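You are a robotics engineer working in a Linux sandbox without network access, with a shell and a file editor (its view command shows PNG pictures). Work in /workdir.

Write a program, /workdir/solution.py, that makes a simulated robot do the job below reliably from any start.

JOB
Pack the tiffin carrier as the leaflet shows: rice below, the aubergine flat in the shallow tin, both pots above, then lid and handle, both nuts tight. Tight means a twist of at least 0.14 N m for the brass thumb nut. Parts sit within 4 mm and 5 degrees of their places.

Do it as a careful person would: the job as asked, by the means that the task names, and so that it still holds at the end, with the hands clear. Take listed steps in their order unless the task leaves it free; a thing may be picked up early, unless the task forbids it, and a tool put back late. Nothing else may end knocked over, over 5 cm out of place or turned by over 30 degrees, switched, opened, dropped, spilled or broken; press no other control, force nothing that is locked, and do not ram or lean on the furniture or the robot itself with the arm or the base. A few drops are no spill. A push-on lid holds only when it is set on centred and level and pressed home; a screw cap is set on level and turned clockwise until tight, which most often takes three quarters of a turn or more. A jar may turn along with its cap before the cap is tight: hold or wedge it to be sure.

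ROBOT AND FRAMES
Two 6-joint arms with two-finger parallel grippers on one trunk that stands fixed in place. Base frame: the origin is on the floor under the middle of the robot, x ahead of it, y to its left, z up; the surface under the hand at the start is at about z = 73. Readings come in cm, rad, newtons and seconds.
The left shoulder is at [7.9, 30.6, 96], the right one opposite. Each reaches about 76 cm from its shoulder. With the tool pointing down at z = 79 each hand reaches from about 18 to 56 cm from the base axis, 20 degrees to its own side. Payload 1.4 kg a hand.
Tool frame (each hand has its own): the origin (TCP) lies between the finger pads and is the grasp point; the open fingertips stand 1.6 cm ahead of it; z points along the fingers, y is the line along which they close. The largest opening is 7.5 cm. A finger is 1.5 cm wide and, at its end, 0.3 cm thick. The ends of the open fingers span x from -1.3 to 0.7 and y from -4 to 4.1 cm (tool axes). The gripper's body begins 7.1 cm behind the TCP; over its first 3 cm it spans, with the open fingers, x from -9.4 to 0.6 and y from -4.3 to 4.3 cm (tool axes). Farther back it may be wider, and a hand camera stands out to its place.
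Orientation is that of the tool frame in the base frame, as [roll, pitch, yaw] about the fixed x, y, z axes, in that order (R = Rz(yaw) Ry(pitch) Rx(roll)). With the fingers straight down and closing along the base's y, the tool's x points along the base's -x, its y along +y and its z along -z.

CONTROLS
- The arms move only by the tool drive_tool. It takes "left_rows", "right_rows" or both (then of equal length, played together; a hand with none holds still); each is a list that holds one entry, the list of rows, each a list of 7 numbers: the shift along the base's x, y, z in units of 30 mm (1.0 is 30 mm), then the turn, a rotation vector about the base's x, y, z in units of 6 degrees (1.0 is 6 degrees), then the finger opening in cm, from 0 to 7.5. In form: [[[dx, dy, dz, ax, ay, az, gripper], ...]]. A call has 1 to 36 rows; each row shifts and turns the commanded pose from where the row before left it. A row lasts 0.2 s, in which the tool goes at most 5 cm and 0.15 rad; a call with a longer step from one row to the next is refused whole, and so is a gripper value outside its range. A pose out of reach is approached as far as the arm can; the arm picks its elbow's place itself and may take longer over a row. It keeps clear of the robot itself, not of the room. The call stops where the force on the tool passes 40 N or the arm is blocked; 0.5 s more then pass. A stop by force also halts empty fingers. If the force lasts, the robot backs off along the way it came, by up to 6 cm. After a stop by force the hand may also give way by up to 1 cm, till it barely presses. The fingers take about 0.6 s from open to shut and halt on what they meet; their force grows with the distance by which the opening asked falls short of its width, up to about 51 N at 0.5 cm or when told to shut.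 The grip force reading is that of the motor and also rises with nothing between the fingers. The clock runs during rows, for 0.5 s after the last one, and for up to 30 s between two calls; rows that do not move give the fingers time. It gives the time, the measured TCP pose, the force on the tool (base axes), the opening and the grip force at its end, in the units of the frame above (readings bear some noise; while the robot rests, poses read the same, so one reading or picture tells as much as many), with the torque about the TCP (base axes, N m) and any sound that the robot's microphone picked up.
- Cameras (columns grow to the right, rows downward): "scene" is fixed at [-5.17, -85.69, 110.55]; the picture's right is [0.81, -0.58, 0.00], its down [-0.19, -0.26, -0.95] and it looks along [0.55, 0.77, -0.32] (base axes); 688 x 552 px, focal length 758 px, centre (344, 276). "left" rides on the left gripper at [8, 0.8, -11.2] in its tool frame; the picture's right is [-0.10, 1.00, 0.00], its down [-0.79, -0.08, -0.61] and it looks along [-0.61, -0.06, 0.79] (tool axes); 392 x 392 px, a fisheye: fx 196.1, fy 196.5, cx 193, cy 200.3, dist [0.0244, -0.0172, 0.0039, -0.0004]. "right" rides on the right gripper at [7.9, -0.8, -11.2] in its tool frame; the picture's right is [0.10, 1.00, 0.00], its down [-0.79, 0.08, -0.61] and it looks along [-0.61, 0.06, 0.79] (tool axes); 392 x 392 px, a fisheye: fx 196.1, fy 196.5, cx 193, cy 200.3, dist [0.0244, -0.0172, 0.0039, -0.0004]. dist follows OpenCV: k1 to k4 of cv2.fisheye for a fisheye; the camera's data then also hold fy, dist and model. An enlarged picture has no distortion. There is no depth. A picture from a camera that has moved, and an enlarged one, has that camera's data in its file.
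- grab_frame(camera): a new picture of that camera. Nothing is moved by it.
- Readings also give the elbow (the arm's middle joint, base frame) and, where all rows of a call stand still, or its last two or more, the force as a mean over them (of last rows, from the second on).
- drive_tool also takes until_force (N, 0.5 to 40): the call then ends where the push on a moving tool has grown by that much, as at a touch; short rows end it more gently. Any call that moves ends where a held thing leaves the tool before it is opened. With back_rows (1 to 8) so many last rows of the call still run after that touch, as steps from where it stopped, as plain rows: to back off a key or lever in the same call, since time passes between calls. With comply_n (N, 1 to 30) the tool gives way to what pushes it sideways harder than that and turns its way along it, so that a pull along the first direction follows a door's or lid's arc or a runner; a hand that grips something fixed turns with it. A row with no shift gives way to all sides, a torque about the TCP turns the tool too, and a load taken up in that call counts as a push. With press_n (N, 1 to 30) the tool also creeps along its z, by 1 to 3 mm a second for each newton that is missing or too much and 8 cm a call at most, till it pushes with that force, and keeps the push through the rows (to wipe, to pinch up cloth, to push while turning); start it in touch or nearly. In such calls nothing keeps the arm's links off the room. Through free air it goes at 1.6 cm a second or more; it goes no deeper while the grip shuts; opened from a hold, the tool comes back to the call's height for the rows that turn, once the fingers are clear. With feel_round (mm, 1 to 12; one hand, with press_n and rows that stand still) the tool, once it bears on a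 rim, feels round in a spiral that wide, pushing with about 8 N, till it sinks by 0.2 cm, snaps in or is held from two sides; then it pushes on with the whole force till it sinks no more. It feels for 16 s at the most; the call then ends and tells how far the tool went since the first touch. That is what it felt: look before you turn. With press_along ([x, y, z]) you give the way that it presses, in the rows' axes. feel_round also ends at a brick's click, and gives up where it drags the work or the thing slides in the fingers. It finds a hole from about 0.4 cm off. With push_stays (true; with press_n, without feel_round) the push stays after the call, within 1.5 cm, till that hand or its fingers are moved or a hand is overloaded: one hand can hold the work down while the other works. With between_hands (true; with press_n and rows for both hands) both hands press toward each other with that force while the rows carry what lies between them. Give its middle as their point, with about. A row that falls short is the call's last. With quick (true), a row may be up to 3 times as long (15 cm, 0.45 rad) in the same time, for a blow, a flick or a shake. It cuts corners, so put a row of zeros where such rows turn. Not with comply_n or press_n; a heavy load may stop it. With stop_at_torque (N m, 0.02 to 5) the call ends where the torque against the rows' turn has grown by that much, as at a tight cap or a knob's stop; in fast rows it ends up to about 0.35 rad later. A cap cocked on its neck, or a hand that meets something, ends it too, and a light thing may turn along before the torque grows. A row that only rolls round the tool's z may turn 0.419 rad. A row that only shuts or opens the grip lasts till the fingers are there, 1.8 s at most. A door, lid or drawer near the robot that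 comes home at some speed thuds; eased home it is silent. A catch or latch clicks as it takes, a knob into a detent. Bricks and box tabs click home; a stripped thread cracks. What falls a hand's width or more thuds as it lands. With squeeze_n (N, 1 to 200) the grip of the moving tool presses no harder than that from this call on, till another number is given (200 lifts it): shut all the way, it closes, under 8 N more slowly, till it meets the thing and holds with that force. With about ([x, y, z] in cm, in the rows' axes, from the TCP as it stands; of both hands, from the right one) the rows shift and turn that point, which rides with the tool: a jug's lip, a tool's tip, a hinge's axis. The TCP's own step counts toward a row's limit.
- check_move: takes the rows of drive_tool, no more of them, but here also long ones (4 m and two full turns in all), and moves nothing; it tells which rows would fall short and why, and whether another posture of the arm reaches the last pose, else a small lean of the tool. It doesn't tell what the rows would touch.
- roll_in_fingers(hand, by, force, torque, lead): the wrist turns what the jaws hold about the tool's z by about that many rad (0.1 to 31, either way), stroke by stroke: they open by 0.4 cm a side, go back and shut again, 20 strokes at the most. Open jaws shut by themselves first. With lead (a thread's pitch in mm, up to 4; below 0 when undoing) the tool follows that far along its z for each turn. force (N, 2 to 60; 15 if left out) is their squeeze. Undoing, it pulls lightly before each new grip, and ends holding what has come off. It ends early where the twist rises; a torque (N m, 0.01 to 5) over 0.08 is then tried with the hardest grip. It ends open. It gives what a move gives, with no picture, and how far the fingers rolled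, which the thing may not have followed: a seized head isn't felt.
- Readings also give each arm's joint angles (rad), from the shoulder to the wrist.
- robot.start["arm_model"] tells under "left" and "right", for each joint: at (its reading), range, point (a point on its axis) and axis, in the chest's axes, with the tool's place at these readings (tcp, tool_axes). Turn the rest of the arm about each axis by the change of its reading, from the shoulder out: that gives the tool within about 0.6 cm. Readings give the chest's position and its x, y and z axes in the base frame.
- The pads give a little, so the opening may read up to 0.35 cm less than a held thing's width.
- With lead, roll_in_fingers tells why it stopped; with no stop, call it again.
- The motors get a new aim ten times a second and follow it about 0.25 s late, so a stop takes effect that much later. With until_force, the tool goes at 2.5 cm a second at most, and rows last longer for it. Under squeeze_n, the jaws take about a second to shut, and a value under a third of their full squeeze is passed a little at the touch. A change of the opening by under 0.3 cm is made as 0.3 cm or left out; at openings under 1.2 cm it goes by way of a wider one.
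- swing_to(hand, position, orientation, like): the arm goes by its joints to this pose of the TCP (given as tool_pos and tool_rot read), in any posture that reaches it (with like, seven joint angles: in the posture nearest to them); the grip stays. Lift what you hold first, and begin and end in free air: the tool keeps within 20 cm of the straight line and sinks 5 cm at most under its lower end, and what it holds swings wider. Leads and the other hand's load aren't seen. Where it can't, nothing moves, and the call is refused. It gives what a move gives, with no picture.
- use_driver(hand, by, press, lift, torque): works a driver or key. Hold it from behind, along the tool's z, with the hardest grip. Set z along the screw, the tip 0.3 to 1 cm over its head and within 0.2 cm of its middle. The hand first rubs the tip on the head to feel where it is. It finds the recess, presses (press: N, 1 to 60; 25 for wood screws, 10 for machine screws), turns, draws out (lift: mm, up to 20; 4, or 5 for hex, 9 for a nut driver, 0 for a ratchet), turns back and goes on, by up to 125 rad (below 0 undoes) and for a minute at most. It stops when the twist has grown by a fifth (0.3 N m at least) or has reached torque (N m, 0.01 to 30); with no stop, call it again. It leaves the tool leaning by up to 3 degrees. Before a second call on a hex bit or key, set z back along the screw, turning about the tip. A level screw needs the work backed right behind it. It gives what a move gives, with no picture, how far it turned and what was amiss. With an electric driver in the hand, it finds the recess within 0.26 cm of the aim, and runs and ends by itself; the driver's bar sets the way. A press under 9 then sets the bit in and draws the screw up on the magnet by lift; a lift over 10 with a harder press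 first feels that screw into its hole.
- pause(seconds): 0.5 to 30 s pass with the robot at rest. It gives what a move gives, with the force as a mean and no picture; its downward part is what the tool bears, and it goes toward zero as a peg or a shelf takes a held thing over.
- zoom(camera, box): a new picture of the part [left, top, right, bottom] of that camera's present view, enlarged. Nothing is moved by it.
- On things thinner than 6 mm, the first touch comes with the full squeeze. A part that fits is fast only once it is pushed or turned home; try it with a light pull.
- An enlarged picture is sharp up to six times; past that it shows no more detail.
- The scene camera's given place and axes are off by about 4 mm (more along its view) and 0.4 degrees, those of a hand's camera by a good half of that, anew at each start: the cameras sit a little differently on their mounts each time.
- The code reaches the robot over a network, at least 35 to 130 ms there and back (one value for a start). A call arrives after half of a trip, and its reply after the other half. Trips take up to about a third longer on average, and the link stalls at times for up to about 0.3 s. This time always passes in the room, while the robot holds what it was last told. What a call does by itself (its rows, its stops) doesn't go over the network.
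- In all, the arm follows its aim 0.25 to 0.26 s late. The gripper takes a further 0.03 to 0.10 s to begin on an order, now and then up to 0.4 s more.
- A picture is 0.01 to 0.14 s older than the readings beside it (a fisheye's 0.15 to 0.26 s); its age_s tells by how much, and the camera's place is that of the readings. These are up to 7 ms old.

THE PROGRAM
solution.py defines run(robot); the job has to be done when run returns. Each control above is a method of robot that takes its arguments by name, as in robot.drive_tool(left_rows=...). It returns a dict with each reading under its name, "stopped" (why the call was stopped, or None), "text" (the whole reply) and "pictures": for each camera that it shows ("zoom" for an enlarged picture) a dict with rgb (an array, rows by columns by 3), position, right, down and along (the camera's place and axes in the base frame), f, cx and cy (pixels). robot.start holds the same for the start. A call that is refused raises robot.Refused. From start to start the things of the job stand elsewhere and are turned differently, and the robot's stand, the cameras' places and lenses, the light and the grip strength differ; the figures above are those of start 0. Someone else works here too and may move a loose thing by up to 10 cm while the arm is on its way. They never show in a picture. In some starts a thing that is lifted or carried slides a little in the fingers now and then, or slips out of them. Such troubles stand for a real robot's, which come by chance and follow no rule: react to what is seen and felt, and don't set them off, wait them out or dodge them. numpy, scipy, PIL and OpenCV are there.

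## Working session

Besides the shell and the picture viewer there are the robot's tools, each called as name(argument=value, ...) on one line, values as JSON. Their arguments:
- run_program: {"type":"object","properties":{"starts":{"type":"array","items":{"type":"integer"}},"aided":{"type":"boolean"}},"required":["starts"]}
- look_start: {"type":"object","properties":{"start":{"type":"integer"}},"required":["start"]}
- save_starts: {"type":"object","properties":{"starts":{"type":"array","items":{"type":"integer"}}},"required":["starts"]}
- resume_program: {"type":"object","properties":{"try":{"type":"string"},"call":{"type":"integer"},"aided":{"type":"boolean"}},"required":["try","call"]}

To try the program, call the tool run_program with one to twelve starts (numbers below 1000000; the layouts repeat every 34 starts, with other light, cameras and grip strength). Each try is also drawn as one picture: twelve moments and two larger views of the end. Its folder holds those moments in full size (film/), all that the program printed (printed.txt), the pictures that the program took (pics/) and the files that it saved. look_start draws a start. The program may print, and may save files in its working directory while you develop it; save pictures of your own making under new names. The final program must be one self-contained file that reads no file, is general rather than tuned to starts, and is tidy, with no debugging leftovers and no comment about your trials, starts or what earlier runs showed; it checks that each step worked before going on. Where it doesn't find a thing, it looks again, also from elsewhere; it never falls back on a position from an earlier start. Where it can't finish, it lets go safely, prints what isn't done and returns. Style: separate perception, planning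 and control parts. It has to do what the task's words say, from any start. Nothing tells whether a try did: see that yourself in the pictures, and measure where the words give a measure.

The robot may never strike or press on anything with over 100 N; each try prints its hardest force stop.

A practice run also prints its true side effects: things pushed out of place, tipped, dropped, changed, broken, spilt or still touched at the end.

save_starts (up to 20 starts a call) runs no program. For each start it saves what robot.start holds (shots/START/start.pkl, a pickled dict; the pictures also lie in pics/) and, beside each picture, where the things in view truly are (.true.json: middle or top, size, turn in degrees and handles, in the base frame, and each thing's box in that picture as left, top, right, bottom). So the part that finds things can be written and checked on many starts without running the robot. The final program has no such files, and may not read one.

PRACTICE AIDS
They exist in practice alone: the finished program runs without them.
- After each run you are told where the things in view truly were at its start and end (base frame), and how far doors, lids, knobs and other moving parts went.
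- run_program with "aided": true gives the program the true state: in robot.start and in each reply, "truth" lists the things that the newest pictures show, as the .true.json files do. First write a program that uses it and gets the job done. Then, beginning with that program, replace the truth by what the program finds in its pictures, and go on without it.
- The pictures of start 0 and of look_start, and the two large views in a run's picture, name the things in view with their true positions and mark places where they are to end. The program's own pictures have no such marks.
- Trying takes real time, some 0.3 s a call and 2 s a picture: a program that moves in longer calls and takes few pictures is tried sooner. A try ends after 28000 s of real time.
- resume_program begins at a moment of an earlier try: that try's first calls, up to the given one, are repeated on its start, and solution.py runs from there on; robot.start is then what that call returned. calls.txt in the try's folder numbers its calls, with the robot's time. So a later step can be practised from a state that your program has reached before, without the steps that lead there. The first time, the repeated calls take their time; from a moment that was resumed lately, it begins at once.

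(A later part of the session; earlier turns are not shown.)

View /workdir/pics/m.jpg

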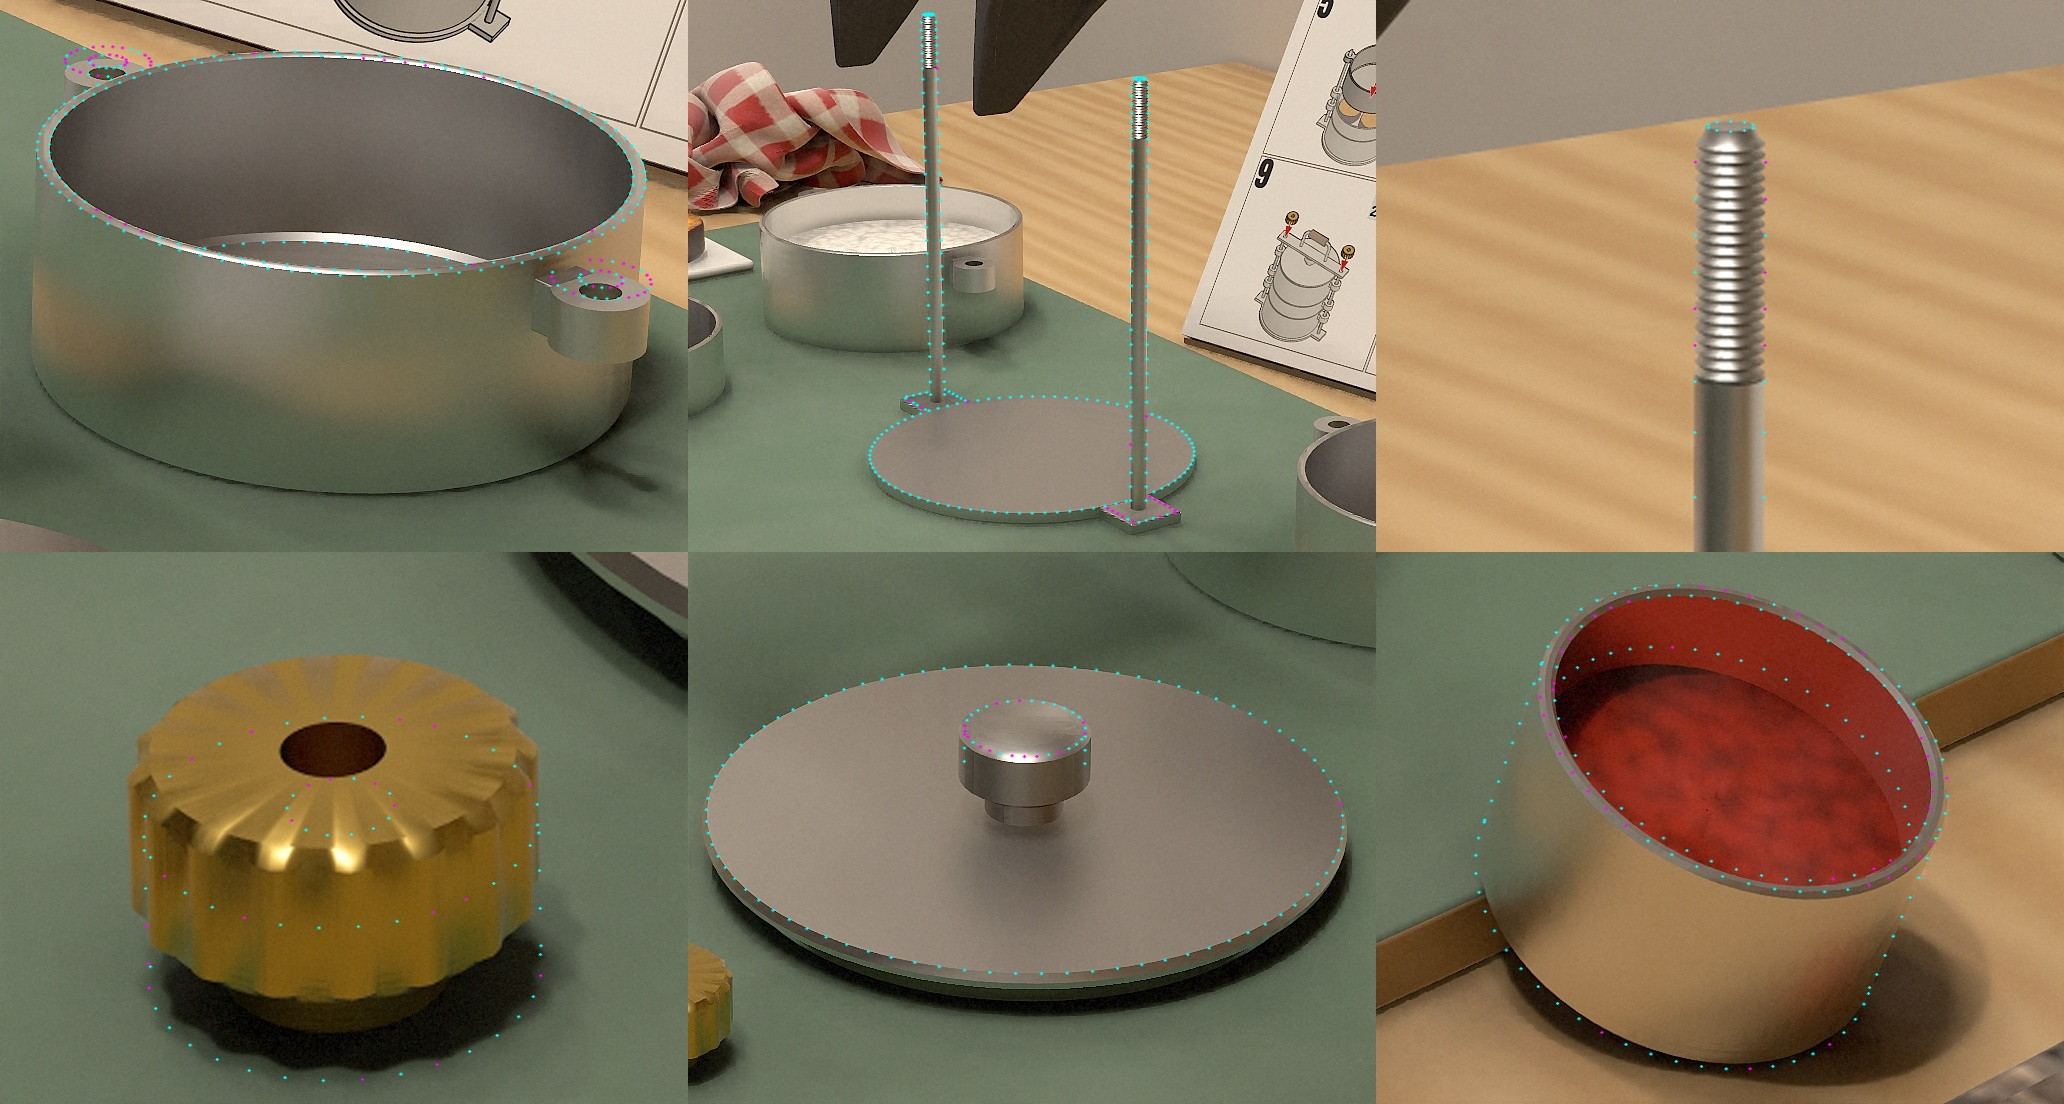

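```bash
cd /workdir; ls; ls src tools runs; wc -l src/*
```

```text
cal1.pkl
pics
runs
shots
solution.py
src
start0
tools
runs:
003_start0
004_start0
005_start0
005_start16
005_start25
005_start4
006_start0
006_start16
006_start25
006_start4
007_start14
007_start17
007_start20
007_start8

src:
10_geometry.py
20_shapes.py
30_fit.py
32_estimate.py
40_kinematics.py

tools:
cal0.py
cal1.py
cal2.py
lib.py
meas.py
mock.py
mont.py
summ.py
t1.py
  203 src/10_geometry.py
   94 src/20_shapes.py
  205 src/30_fit.py
  180 src/32_estimate.py
   60 src/40_kinematics.py
  742 total
```

```bash
cd /workdir; cat src/10_geometry.py src/20_shapes.py
```

```text
"""Packs the tiffin carrier as its leaflet shows.

Lengths are in cm, angles in rad, poses are 4 x 4 matrices in the base frame.
The file has five parts: geometry, the shapes of the things, perception,
planning and control; the steps of the job follow at the end.
"""
import itertools

import cv2
import numpy as np
from scipy.spatial import ConvexHull
from scipy.spatial.transform import Rotation

cv2.setNumThreads(1)

# =============================================================================
# Geometry
# =============================================================================

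DEG = np.pi / 180
EX, EY, EZ = np.eye(3)


def unit(v):
    v = np.asarray(v, float)
    return v / (np.linalg.norm(v, axis=-1, keepdims=True) + 1e-12)


def wrap(angle):
    return (angle + np.pi) % (2 * np.pi) - np.pi


def skew(v):
    return np.array([[0, -v[2], v[1]], [v[2], 0, -v[0]], [-v[1], v[0], 0.0]])


def rot(vector):
    return cv2.Rodrigues(np.asarray(vector, float))[0]


def rotvec(matrix):
    return Rotation.from_matrix(matrix).as_rotvec()


def pose(position=(0, 0, 0), rotation=None):
    result = np.eye(4)
    result[:3, 3] = position
    if rotation is not None:
        result[:3, :3] = rotation
    return result


def upright(x, y, z, yaw=0.0):
    return pose((x, y, z), rot(EZ * yaw))


def inverse(frame):
    return pose(-frame[:3, 3] @ frame[:3, :3], frame[:3, :3].T)


def carry(frame, points):
    """Takes points given in a frame into that frame's parent."""
    return np.asarray(points, float) @ frame[:3, :3].T + frame[:3, 3]


def twist(vector):
    """The pose for six numbers: a shift, then a rotation vector."""
    return pose(vector[:3], rot(vector[3:]))


def untwist(frame):
    return np.r_[frame[:3, 3], rotvec(frame[:3, :3])]


def adjoint(frame):
    """Takes a small twist given in a frame into that frame's parent."""
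    result = np.zeros((6, 6))
    result[:3, :3] = result[3:, 3:] = frame[:3, :3]
    result[:3, 3:] = skew(frame[:3, 3]) @ frame[:3, :3]
    return result


def raised(frame, height):
    return pose(frame[:3, 3] + EZ * height, frame[:3, :3])


def yaw_of(frame):
    return np.arctan2(frame[1, 0], frame[0, 0])


def tilt_of(frame):
    return np.arccos(np.clip(frame[2, 2], -1, 1))


def tipping(axis):
    """The shortest rotation that takes z to an axis."""
    axis = unit(axis)
    return rot(unit(np.cross(EZ, axis) + 1e-9 * EX) * np.arccos(np.clip(axis[2], -1, 1)))


def levelled(frame):
    return pose(frame[:3, 3], tipping(frame[:3, 2]).T @ frame[:3, :3])


def gap(first, second):
    """Distance and angle between two poses."""
    return (np.linalg.norm(second[:3, 3] - first[:3, 3]),
            np.linalg.norm(rotvec(second[:3, :3] @ first[:3, :3].T)))


def between(first, second, share):
    turn = rotvec(second[:3, :3] @ first[:3, :3].T)
    return pose(first[:3, 3] + share * (second[:3, 3] - first[:3, 3]),
                rot(share * turn) @ first[:3, :3])


class Tube:
    """A cylinder, with or without a bore, along the z axis of its own frame.

    `edges` names what a picture shows of it: T and B are the outer edges at
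    the top and the bottom, t and b those of the bore, S the two flanks.
    """

    def __init__(self, radius, bottom, top, edges='', bore=0.0, frame=None):
        self.radius, self.bottom, self.top = radius, bottom, top
        self.edges, self.bore = edges, bore
        self.frame = np.eye(4) if frame is None else frame
        self.inverse = inverse(self.frame)

    def outline(self, eye):
        """Curves seen from a point, each as (points, tangents)."""
        curves = []
        for letter in self.edges.replace('S', ''):
            radius = self.radius if letter.isupper() else self.bore
            height = self.top if letter in 'Tt' else self.bottom
            angle = np.linspace(0, 2 * np.pi, int(28 * radius ** 0.6), endpoint=False)
            ring = np.c_[np.cos(angle), np.sin(angle), 0 * angle]
            curves.append((radius * ring + EZ * height, np.cross(EZ, ring)))
        eye = carry(self.inverse, eye)
        reach = np.hypot(eye[0], eye[1])
        if 'S' in self.edges and reach > 1.2 * self.radius:
            count = max(3, int(4 * (self.top - self.bottom) ** 0.7))
            heights = self.bottom + (np.arange(count) + 0.5) / count * (self.top - self.bottom)
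            for sign in (1, -1):
                angle = np.arctan2(eye[1], eye[0]) + sign * np.arccos(self.radius / reach)
                flank = self.radius * np.array([np.cos(angle), np.sin(angle), 0])
                curves.append((flank + np.outer(heights, EZ), np.tile(EZ, (count, 1))))
        return [(carry(self.frame, p), t @ self.frame[:3, :3].T) for p, t in curves]

    def hides(self, eye, points, margin):
        """Which lines of sight pass through the tube, grown by a margin."""
        start = carry(self.inverse, points)
        ray = carry(self.inverse, eye) - start + 1e-9
        ends = (np.array([[self.bottom - margin], [self.top + margin]]) - start[:, 2]) / ray[:, 2]
        a = (ray[:, :2] ** 2).sum(1)
        b = (ray[:, :2] * start[:, :2]).sum(1)
        c = (start[:, :2] ** 2).sum(1)
        root = np.sqrt(np.maximum(b * b - a * (c - (self.radius + margin) ** 2), 0))
        enter = np.maximum(np.maximum(ends.min(0), (-b - root) / a), 0)
        leave = np.minimum(np.minimum(ends.max(0), (-b + root) / a), 1)
        widest = np.maximum((a * enter + 2 * b) * enter, (a * leave + 2 * b) * leave) + c
        return (enter < leave) & (widest > max(self.bore - margin, 0) ** 2)

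    def distance(self, points):
        points = carry(self.inverse, points)
        radius = np.hypot(points[..., 0], points[..., 1])
        across = np.maximum(radius - self.radius, self.bore - radius if self.bore else -np.inf)
        along = np.maximum(points[..., 2] - self.top, self.bottom - points[..., 2])
        return np.hypot(across.clip(0), along.clip(0)) + np.maximum(across, along).clip(max=0)


class Hull:
    """A convex solid; `border` is a chain of points along its visible edges."""

    def __init__(self, corners, border=()):
        self.corners = np.array(corners, float)
        self.planes = np.unique(ConvexHull(self.corners).equations.round(6), axis=0)
        self.border = np.array(border, float)

    def outline(self, eye):
        curves = []
        for start, end in zip(self.border[:-1], self.border[1:]):
            count = max(3, int(4 * np.linalg.norm(end - start) ** 0.7))
            points = start + np.outer((np.arange(count) + 0.5) / count, end - start)
            curves.append((points, np.tile(unit(end - start), (count, 1))))
        return curves

    def hides(self, eye, points, margin):
        outside = points @ self.planes[:, :3].T + self.planes[:, 3] - margin
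        slope = (eye - points) @ self.planes[:, :3].T + 1e-9
        crossing = -outside / slope
        enter = np.where(slope < 0, crossing, 0).max(1).clip(0)
        leave = np.where(slope > 0, crossing, 1).min(1).clip(max=1)
        return enter < leave

    def distance(self, points):
        return (points @ self.planes[:, :3].T + self.planes[:, 3]).max(-1)


def box(xs, ys, zs, border=()):
    return Hull(list(itertools.product(xs, ys, zs)), border)


# =============================================================================
# Shapes: each stands on the origin of its own frame, with its axis along z
# =============================================================================

TABLE_Z = 73.0
BOARD_HALF, BOARD_HEIGHT = np.array([19.0, 39.0]), 1.2
BOARD_Z = TABLE_Z + BOARD_HEIGHT
ROD_X, ROD_HEIGHT, PLATE_HEIGHT = 7.4, 17.2, 0.4
TIN_RADIUS, TIN_BORE, TIN_FLOOR = 6.25, 6.0, 0.3
ENDS = (1, -1)


class Shape:
    """The solids of a thing. A round one looks the same however it is turned."""

    def __init__(self, kind, solids, radius, height, round_=False, roughness=0.015):
        self.kind, self.solids, self.round = kind, solids, round_
        self.radius, self.height, self.roughness = radius, height, roughness
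        self.middle = EZ * height / 2
        self.extent = np.hypot(radius, height / 2)

    def distance(self, points):
        return np.min([solid.distance(points) for solid in self.solids], axis=0)


def at_rod(end):
    return pose(EX * end * ROD_X)


def slab(half, bottom, top):
    rim = [(x * half[0], y * half[1], top) for x, y in ((1, 1), (1, -1), (-1, -1), (-1, 1), (1, 1))]
    return box((-half[0], half[0]), (-half[1], half[1]), (bottom, top), rim)


def frame_shape():
    solids = [Tube(6.6, 0, PLATE_HEIGHT, 'T')]
    for end in ENDS:
        tab = [(end * x, y, PLATE_HEIGHT) for x, y in ((6.6, 1), (8.6, 1), (8.6, -1), (6.6, -1))]
        solids += [box((end * 6.4, end * 8.6), (-1, 1), (0, PLATE_HEIGHT), tab),
                   Tube(0.3, PLATE_HEIGHT, 14.8, 'S', frame=at_rod(end)),
                   Tube(0.3, 14.8, ROD_HEIGHT - 0.15, 'S', frame=at_rod(end)),
                   Tube(0.2, ROD_HEIGHT - 0.15, ROD_HEIGHT, 'T', frame=at_rod(end))]
    return Shape('frame', solids, 8.7, ROD_HEIGHT)


def tin_shape(height, filled=TIN_FLOOR):
    solids = [Tube(TIN_RADIUS, 0, height - 0.05, 'Tt', TIN_BORE),
              Tube(TIN_BORE - 0.02, 0, filled, 'T')]
    for end in ENDS:
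        ear = (height - 1.2, height - 0.2)
        solids += [Tube(0.95, *ear, 'Tt', 0.42, at_rod(end)),
                   box((end * 6.2, end * 6.7), (-0.5, 0.5), (ear[0], ear[1] + 0.05))]
    return Shape('tin', solids, 8.4, height)


def bar_shape():
    across = pose(EZ * 4.2, rot(EY * np.pi / 2))
    solids = [slab((8.6, 1.2), 0, 0.3), Tube(0.8, -1.8, 1.8, 'S', frame=across),
              Tube(0.3, -3.0, 3.0, frame=across)]
    for end in ENDS:
        solids += [Tube(0.45, 0.29, 0.3, 'T', frame=at_rod(end)),
                   Tube(0.3, 0.3, 4.0, frame=pose(EX * end * 3.0))]
    return Shape('bar', solids, 8.7, 5.0)


def hand_shape(opening):
    """The gripper in the tool's frame."""
    solids = [box((-9.4, 0.6), (-4.5, 4.5), (-8.4, -6.5)),
              Tube(3.2, -27, -8.4, frame=pose(-4.4 * EX)),
              box((-1.4, 7.0), (-1.0, 1.0), (-12.7, -11.6)),
              box((6.7, 10.0), (-2.2, 2.2), (-13.7, -11.4))]
    profile = [(1.6, -0.55, 0.3), (-1.2, -2.7, 0.7), (-3.3, -5.0, 1.5),
               (-4.8, -9.4, 2.1), (-6.5, -9.4, 2.4)]
    for end, pair in itertools.product(ENDS, zip(profile[:-1], profile[1:])):
        solids.append(Hull([(x, end * (opening / 2 + y), z) for z, back, thick in pair
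                            for x in (back, 0.6) for y in (0, thick)]))
    shape = Shape('hand', solids, 11.0, 30.0)
    shape.middle = -12 * EZ
    return shape


BOARD = Shape('board', [slab(BOARD_HALF, 0, BOARD_HEIGHT)], 43.4, BOARD_HEIGHT)
PLATTER = Shape('platter', [slab((11.75, 3.7), 0, 0.6)], 12.3, 0.6)
FRAME = frame_shape()
RICE_TIN, SHALLOW_TIN, DEEP_TIN = tin_shape(4.8, 3.2), tin_shape(3.0), tin_shape(4.8)
ROUND = Shape('round', [Tube(2.38, 0, 1.7, 'TBS')], 2.45, 1.7, True, 0.06)
POT = Shape('pot', [Tube(2.8, 0, 3.36, 'TtBS', 2.6), Tube(2.58, 0, 2.4, 'T')], 2.8, 3.4, True)
LID = Shape('lid', [Tube(6.35, 0.5, 0.75, 'T'), Tube(5.9, 0, 0.5), Tube(0.75, 0.75, 1.6),
                    Tube(1.2, 1.6, 2.5, 'TS'), Tube(0.7, 2.5, 2.7)], 6.35, 2.7, True)
BAR = bar_shape()
NUT = Shape('nut', [Tube(1.25, 0.4, 1.5, 'TBS'), Tube(1.1, 1.5, 1.6, 't', 0.34),
                    Tube(0.75, 0, 0.4)], 1.3, 1.6, True, 0.035)
```

```bash
cd /workdir; cat src/30_fit.py src/32_estimate.py
```

```text
# =============================================================================
# Perception: pictures, and fitting a shape's outline to them
# =============================================================================

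class View:
    """One picture with its lens. Pixel centres lie at whole numbers."""

    BINS = 8

    def __init__(self, picture):
        self.rgb = np.ascontiguousarray(picture['rgb'])
        self.size = np.array(self.rgb.shape[1::-1])
        self.focal = np.array([picture['f'], picture.get('fy', picture['f'])])
        self.centre = np.array([picture['cx'], picture['cy']]) - 0.5
        self.lens = np.r_[picture['dist'][::-1], 1] if picture.get('model') == 'fisheye' else None
        axes = np.c_[picture['right'], picture['down'], picture['along']]
        self.reading = pose(picture['position'], rot(rotvec(axes)))
        smooth = cv2.GaussianBlur(self.rgb.astype(np.float32), (0, 0), 0.9)
        red, green, blue = np.moveaxis(np.log(smooth + 12), -1, 0)
        # Brightness and two hues, as logarithms: shade does not change a contrast.
        self.tones = np.dstack([(red + green + blue) / 3, 2 * (red - green), green - blue])
        self._edge_distances = None

    def project(self, points):
        """Pixels of points in the camera's frame, and which are in the picture."""
        across = np.hypot(points[..., 0], points[..., 1]) + 1e-9
        if self.lens is None:
            ahead = points[..., 2] > 0.1 * across
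            scale = 1 / np.where(ahead, points[..., 2], 1)
        else:
            angle = np.minimum(np.arctan2(across, points[..., 2]), 1.5)
            ahead = angle < 1.03
            scale = angle * np.polyval(self.lens, angle * angle) / across
        pixels = points[..., :2] * scale[..., None] * self.focal + self.centre
        return pixels, ahead & ((pixels > 2) & (pixels < self.size - 3)).all(-1)

    def rays(self, pixels):
        flat = (np.asarray(pixels, float) - self.centre) / self.focal
        if self.lens is None:
            return unit(np.concatenate([flat, np.ones_like(flat[..., :1])], -1))
        angle = radius = np.linalg.norm(flat, axis=-1, keepdims=True)
        for _ in range(4):
            angle = radius / np.polyval(self.lens, angle * angle)
        return np.concatenate([unit(flat) * np.sin(angle), np.cos(angle)], -1)

    def sample(self, pixels):
        pixels = pixels.astype(np.float32)
        return cv2.remap(self.tones, pixels[..., 0], pixels[..., 1], cv2.INTER_LINEAR,
                         borderMode=cv2.BORDER_REPLICATE)

    def edge_distances(self):
        """For each direction, how far every pixel is from an edge that faces that way."""
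        if self._edge_distances is None:
            dx = cv2.Sobel(self.tones, cv2.CV_32F, 1, 0, scale=1 / 8)
            dy = cv2.Sobel(self.tones, cv2.CV_32F, 0, 1, scale=1 / 8)
            cosine, sine = (dx * dx - dy * dy).sum(-1), (2 * dx * dy).sum(-1)
            facing = np.arctan2(sine, cosine) / 2
            strength = 1e4 * np.hypot(cosine, sine) ** 0.5
            edges = cv2.Canny((strength * np.cos(facing)).astype(np.int16),
                              (strength * np.sin(facing)).astype(np.int16),
                              1e4 * FAINT_EDGE, 2e4 * FAINT_EDGE, L2gradient=True) > 0
            layers = [edges & (np.cos(2 * (facing - k * np.pi / self.BINS)) > 0.68)
                      for k in range(self.BINS)]
            self._edge_distances = np.array(
                [cv2.distanceTransform((~layer).astype(np.uint8), cv2.DIST_L2, 3)
                 for layer in layers]).clip(0, 999)
        return self._edge_distances


FAINT_EDGE, CLEAR_EDGE = 0.014, 0.05  # change of tone per pixel


class Trace:
    """The part of a shape's outline that one picture shows."""

    def __init__(self, view, placed, points, tangents, curves):
        pixels, shown = view.project(carry(placed, points))
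        self.view, self.placed = view, placed
        self.points, self.pixels, self.curves = points[shown], pixels[shown], curves[shown]
        along = unit(self.shift(self.points + 0.01 * tangents[shown]))
        self.normals = np.c_[-along[:, 1], along[:, 0]]
        # Pixels moved per unit of the shape's own twist.
        self.motion = np.stack([self.shift(carry(step, self.points)) / 1e-4 for step in STEPS], -1)
        self.slope = np.einsum('ni,nij->nj', self.normals, self.motion)

    def shift(self, points):
        return self.view.project(carry(self.placed, points))[0] - self.pixels

    def nearness(self, twists, tolerance, stride):
        """For each twist, how many outline points come near an edge."""
        points, normals = self.points[::stride], self.normals[::stride]
        moved = points + twists[:, None, :3] + np.cross(twists[:, None, 3:], points)
        pixels, shown = self.view.project(carry(self.placed, moved))
        pixels = np.where(shown[..., None], pixels + 0.5, 0).astype(int)
        bins = np.round(np.arctan2(normals[:, 1], normals[:, 0]) / np.pi * View.BINS).astype(int)
        away = self.view.edge_distances()[bins % View.BINS, pixels[..., 1], pixels[..., 0]]
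        return np.where(shown, 1 / (1 + (away / tolerance) ** 2), 0.3).sum(1)

    def offsets(self, span):
        """Pixels from each outline point to its edge, and whether it has one."""
        steps = np.arange(-span - 1, span + 1.1, 0.5)
        tones = self.view.sample(self.pixels[:, None] + steps[:, None] * self.normals[:, None])
        change = np.linalg.norm(tones[:, 2:] - tones[:, :-2], axis=-1)
        before, peak, after = change[:, :-2], change[:, 1:-1], change[:, 2:]
        place = steps[2:-2] + 0.25 * (after - before) / np.maximum(2 * peak - before - after, 1e-9)
        found = (peak >= before) & (peak > after) & (peak > FAINT_EDGE)
        merit = found * np.minimum(peak, 3 * CLEAR_EDGE) ** 0.5 * np.exp(-(steps[2:-2] / span) ** 2)
        best = np.arange(len(merit)), merit.argmax(1)
        return (np.where(found[best], place[best], 0),
                found[best] * np.minimum(peak[best] / CLEAR_EDGE, 1) ** 0.5)


STEPS = [twist(1e-4 * axis) for axis in np.eye(6)]


class Fit:
    """A shape's pose in the frame of a camera, from pictures taken at one place.

    `guess` and `spread` are the expected pose and the covariance of its twist.
    `screens` lists (shape, pose, margin) of what may stand in the way.
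    """

    def __init__(self, views, shape, guess, spread, screens=()):
        self.views, self.shape, self.screens = views, shape, screens
        self.guess, self.spread = guess, spread + 1e-9 * np.eye(6)
        self.stiffness = np.linalg.inv(self.spread)
        self.pose, self.quality, self.support, self.surprise = guess, 0.0, 0, 0.0
        self.information, self.pull = np.zeros((6, 6)), np.zeros(6)
        results = [self.refine(start) for start in self.search()]
        results = [result for result in results if result]
        if results:
            best = max(results, key=lambda result: result[0] - 0.003 * result[1])
            self.quality, self.surprise, self.support, self.pose, self.information, self.pull = best

    def traces(self, placed):
        eye = inverse(placed)[:3, 3]
        curves = [curve for solid in self.shape.solids for curve in solid.outline(eye)]
        points, tangents = (np.vstack(part) for part in zip(*curves))
        labels = np.repeat(np.arange(len(curves)), [len(curve[0]) for curve in curves])
        seen = np.ones(len(points), bool)
        for shape, frame, margin in [(self.shape, placed, -0.03), *self.screens]:
            local = inverse(frame) @ placed
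            local_eye, local_points = carry(local, eye), carry(local, points)
            for solid in shape.solids:
                seen &= ~solid.hides(local_eye, local_points, margin)
        traces = [Trace(view, placed, points[seen], tangents[seen], labels[seen])
                  for view in self.views]
        return [trace for trace in traces if len(trace.points) > 3]

    def search(self):
        """Sifts random poses from coarse to fine; gives the few best."""
        random = np.random.default_rng(0)
        root = np.linalg.cholesky(self.spread)
        centre, kept, tolerance = self.guess, np.zeros((1, 6)), np.inf
        for stage in range(7):
            traces = self.traces(centre)
            if not traces:
                return []
            motion = np.vstack([trace.motion.reshape(-1, 6) for trace in traces]) @ root
            sizes, directions = np.linalg.eigh(2 * motion.T @ motion / len(motion))
            sizes = np.sqrt(sizes.clip(1e-9))
            width = np.minimum(1.1 if stage == 0 else 0.7, tolerance / sizes)
            tolerance = max(1.5, min(tolerance / 1.7, sizes[-1] / 4))
            count = 900 if stage == 0 and sizes[-1] > 6 else 300
            twists = np.vstack([kept, kept[random.integers(len(kept), size=count)]
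                                + (random.normal(size=(count, 6)) * width) @ (root @ directions).T])
            stride = 1 + len(motion) // 300
            strain = twists + untwist(inverse(self.guess) @ centre)
            score = (sum(trace.nearness(twists, tolerance, stride) for trace in traces)
                     * 2 * stride / len(motion) - 0.003 * ((strain @ self.stiffness) * strain).sum(1))
            poses = [centre @ twist(twists[k]) for k in np.argsort(-score)[:10]]
            centre = poses[0]
            kept = np.array([untwist(inverse(centre) @ other) for other in poses])
            if tolerance == 1.5 and stage:
                break
        return [centre, self.guess] if sizes[-1] < 12 else [centre]

    def refine(self, placed):
        """Robust least squares on the distances from the outline to the edges."""
        for span in (5, 4, 3, 2.5, 2.5):
            traces = self.traces(placed)
            if not traces:
                return None
            slope = np.vstack([trace.slope for trace in traces])
            offset, trust = (np.concatenate(part) for part in zip(*(t.offsets(span) for t in traces)))
            labels = np.concatenate([100 * k + trace.curves for k, trace in enumerate(traces)])
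            member = (labels == np.unique(labels)[:, None]).astype(float)
            strain = untwist(inverse(self.guess) @ placed)
            # Blur and chamfers shift a whole curve, so each curve may have a bias.
            noise = np.hypot(0.7, self.shape.roughness * np.linalg.norm(slope[:, :3], axis=1))
            rows = np.c_[slope, offset] / noise[:, None]
            step = np.zeros(6)
            for _ in range(4):
                miss = rows[:, 6] - rows[:, :6] @ step
                weight = trust / (1 + (miss * 2.5 / span) ** 2)
                sums = member @ (rows * weight[:, None])
                normal = rows.T @ (rows * weight[:, None]) - sums.T @ (sums / (member @ weight + 4)[:, None])
                step = np.linalg.solve(normal[:6, :6] + self.stiffness,
                                       normal[:6, 6] - self.stiffness @ strain)
            placed = placed @ twist(step)
        quality = np.mean(trust * np.exp(-0.5 * (miss / 1.5) ** 2))
        return (quality, (strain + step) @ self.stiffness @ (strain + step), len(miss), placed,
                normal[:6, :6], normal[:6, 6] - normal[:6, :6] @ step)


# =============================================================================
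# Perception: one Kalman filter for the arms' errors and the things' places
# =============================================================================

def spread_of(across, up, tilt, turn):
    return np.diag(np.square([across, across, up, tilt * DEG, tilt * DEG, turn * DEG]))


class Hand:
    """Where a hand truly is: its reading, put right by errors in each joint.

    A joint's error has a fixed offset, a sag under the arm's weight, a part
    that drifts with the posture and some play.
    """

    SIZES = np.r_[[2.5] * 6, [0.6] * 6, [0.2] * 6, [0.06] * 6] * DEG

    def __init__(self, side, linkage, slot):
        self.side, self.linkage, self.slot = side, linkage, slot
        self.errors = np.zeros(len(self.SIZES))
        self.reading, self.opening, self.shape = None, None, None

    def corrected(self, reading):
        """The true pose for a reading, and how it moves with each error."""
        _, axes, points = self.linkage.solve(reading)
        lever = (axes * np.cross(carry(reading, (-4, 0, -12)) - points, -EZ)).sum(1) / 30
        mix = np.hstack([np.eye(6), np.diag(lever), np.eye(6), np.eye(6)])
        result = np.eye(4)
        for axis, point, error in zip(axes, points, mix @ self.errors):
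            turn = rot(axis * error)
            result = result @ pose(point - turn @ point, turn)
        return result @ reading, np.c_[np.cross(points, axes), axes].T @ mix

    def reading_for(self, wanted):
        reading = wanted
        for _ in range(3):
            reading = reading @ inverse(self.corrected(reading)[0]) @ wanted
        return reading

    @property
    def pose(self):
        return self.corrected(self.reading)[0]


class Body:
    """A thing or a camera; `local` is its pose in the frame of what carries it."""

    def __init__(self, name, shape, local, parent, slot):
        self.name, self.shape, self.local, self.parent, self.slot = name, shape, local, parent, slot

    @property
    def pose(self):
        return self.local if self.parent is None else self.parent.pose @ self.local

    @property
    def centre(self):
        return carry(self.pose, self.shape.middle)


class Estimate:
    """All that is believed about hands, cameras and things, with its covariance."""

    def __init__(self):
        self.hands, self.bodies = [], []
        self.covariance = np.zeros((0, 0))

    @property
    def things(self):
        return [body for body in self.bodies if body.shape]

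    def extend(self, spread):
        old = len(self.covariance)
        self.covariance = np.pad(self.covariance, (0, len(spread)))
        self.covariance[old:, old:] = spread
        return slice(old, old + len(spread))

    def add_hand(self, side, linkage):
        self.hands.append(Hand(side, linkage, self.extend(np.diag(Hand.SIZES ** 2))))
        return self.hands[-1]

    def add(self, name, shape, local, spread, parent=None):
        self.bodies.append(Body(name, shape, local, parent, self.extend(spread)))
        return self.bodies[-1]

    def sensitivity(self, item):
        """How an item's pose in the base frame moves with each unknown."""
        result = np.zeros((6, len(self.covariance)))
        while isinstance(item, Body):
            result[:, item.slot] = adjoint(item.pose)
            item = item.parent
        if item is not None:
            result[:, item.slot] = item.corrected(item.reading)[1]
        return result

    def relation(self, body, other):
        return adjoint(inverse(body.pose)) @ (self.sensitivity(body) - self.sensitivity(other))

    def spread(self, body, other=None):
        """The covariance of a body's pose as seen from another."""
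        relation = self.relation(body, other)
        return relation @ self.covariance @ relation.T

    def hand_moved(self, hand, reading, jolt=0.0):
        """Takes a new reading; what was known of drift and play fades with the way gone."""
        if hand.reading is not None:
            way = abs(hand.linkage.solve(reading)[0] - hand.linkage.solve(hand.reading)[0])
            way = way + 0.5 * way.max() + jolt
            keep = np.r_[np.ones(12), np.exp(-way / 1.5), np.exp(-way / 0.02)]
            hand.errors *= keep
            self.covariance[hand.slot] *= keep[:, None]
            self.covariance[:, hand.slot] *= keep
            self.covariance[hand.slot, hand.slot] += np.diag((1 - keep ** 2) * Hand.SIZES ** 2)
        hand.reading = reading

    def loosen(self, body, spread):
        """A body may have moved by about this much."""
        self.covariance[body.slot, body.slot] += spread

    def put(self, body, local, spread, parent=None):
        """Forgets where a body was."""
        body.local, body.parent = local, parent
        self.covariance[body.slot] = self.covariance[:, body.slot] = 0
        self.loosen(body, spread)

    def hand_over(self, body, parent):
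        """A body is carried by another parent from now on."""
        change = np.eye(len(self.covariance))
        change[body.slot] = self.relation(body, parent)
        self.covariance = change @ self.covariance @ change.T
        body.local, body.parent = inverse(parent.pose) @ body.pose if parent else body.pose, parent

    def update(self, rows, values):
        """Takes in measurements of unit variance: rows @ unknowns = values."""
        shared = self.covariance @ rows.T
        gain = shared @ np.linalg.inv(rows @ shared + np.eye(len(rows)))
        step = gain @ values
        self.covariance -= gain @ shared.T
        self.covariance = (self.covariance + self.covariance.T) / 2
        for hand in self.hands:
            hand.errors += step[hand.slot]
        for body in self.bodies:
            body.local = body.local @ twist(step[body.slot])

    def rests(self, body, height):
        """A body stands level at a known height."""
        frame = body.pose
        rows = (adjoint(pose(-frame[:3, 3])) @ self.sensitivity(body))[2:5]
        weights = np.array([50.0, 1000.0, 1000.0])
        self.update(rows * weights[:, None], weights * [height - frame[2, 3], frame[1, 2], -frame[0, 2]])

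    def screens(self, camera, shape, place, body=None):
        """What may hide parts of a shape at some place from a camera."""
        into = inverse(camera.pose)
        target = carry(into @ place, shape.middle)
        found = []
        for item in self.hands + [thing for thing in self.things if thing is not body]:
            frame = into @ item.pose
            middle = carry(frame, item.shape.middle)
            nearest = target * np.clip(middle @ target / (target @ target), 0, 1)
            if item.shape not in (BOARD, PLATTER) and \
                    np.linalg.norm(middle - nearest) < item.shape.extent + shape.extent:
                found.append((item.shape, frame, 0.1 if isinstance(item, Hand) else 0.0))
        return found

    def fit(self, camera, views, body, slack=0.0):
        return Fit(views, body.shape, inverse(camera.pose) @ body.pose,
                   self.spread(body, camera) + slack, self.screens(camera, body.shape, body.pose, body))

    def absorb(self, camera, body, fit):
        """Takes in a fit of a body to a camera's pictures."""
        offset = untwist(inverse(body.pose) @ camera.pose @ fit.pose)
        sizes, directions = np.linalg.eigh(fit.information)
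        sizes, directions = np.sqrt(sizes[sizes > 1e-3]), directions[:, sizes > 1e-3].T
        rows = sizes[:, None] * directions
        values = rows @ offset + directions @ fit.pull / sizes
        floor = spread_of(0.01, 0.01, 0.05, 0.05)
        whiten = np.linalg.inv(np.linalg.cholesky(np.eye(len(rows)) + rows @ floor @ rows.T))
        self.update(whiten @ rows @ self.relation(body, camera), whiten @ values)
```

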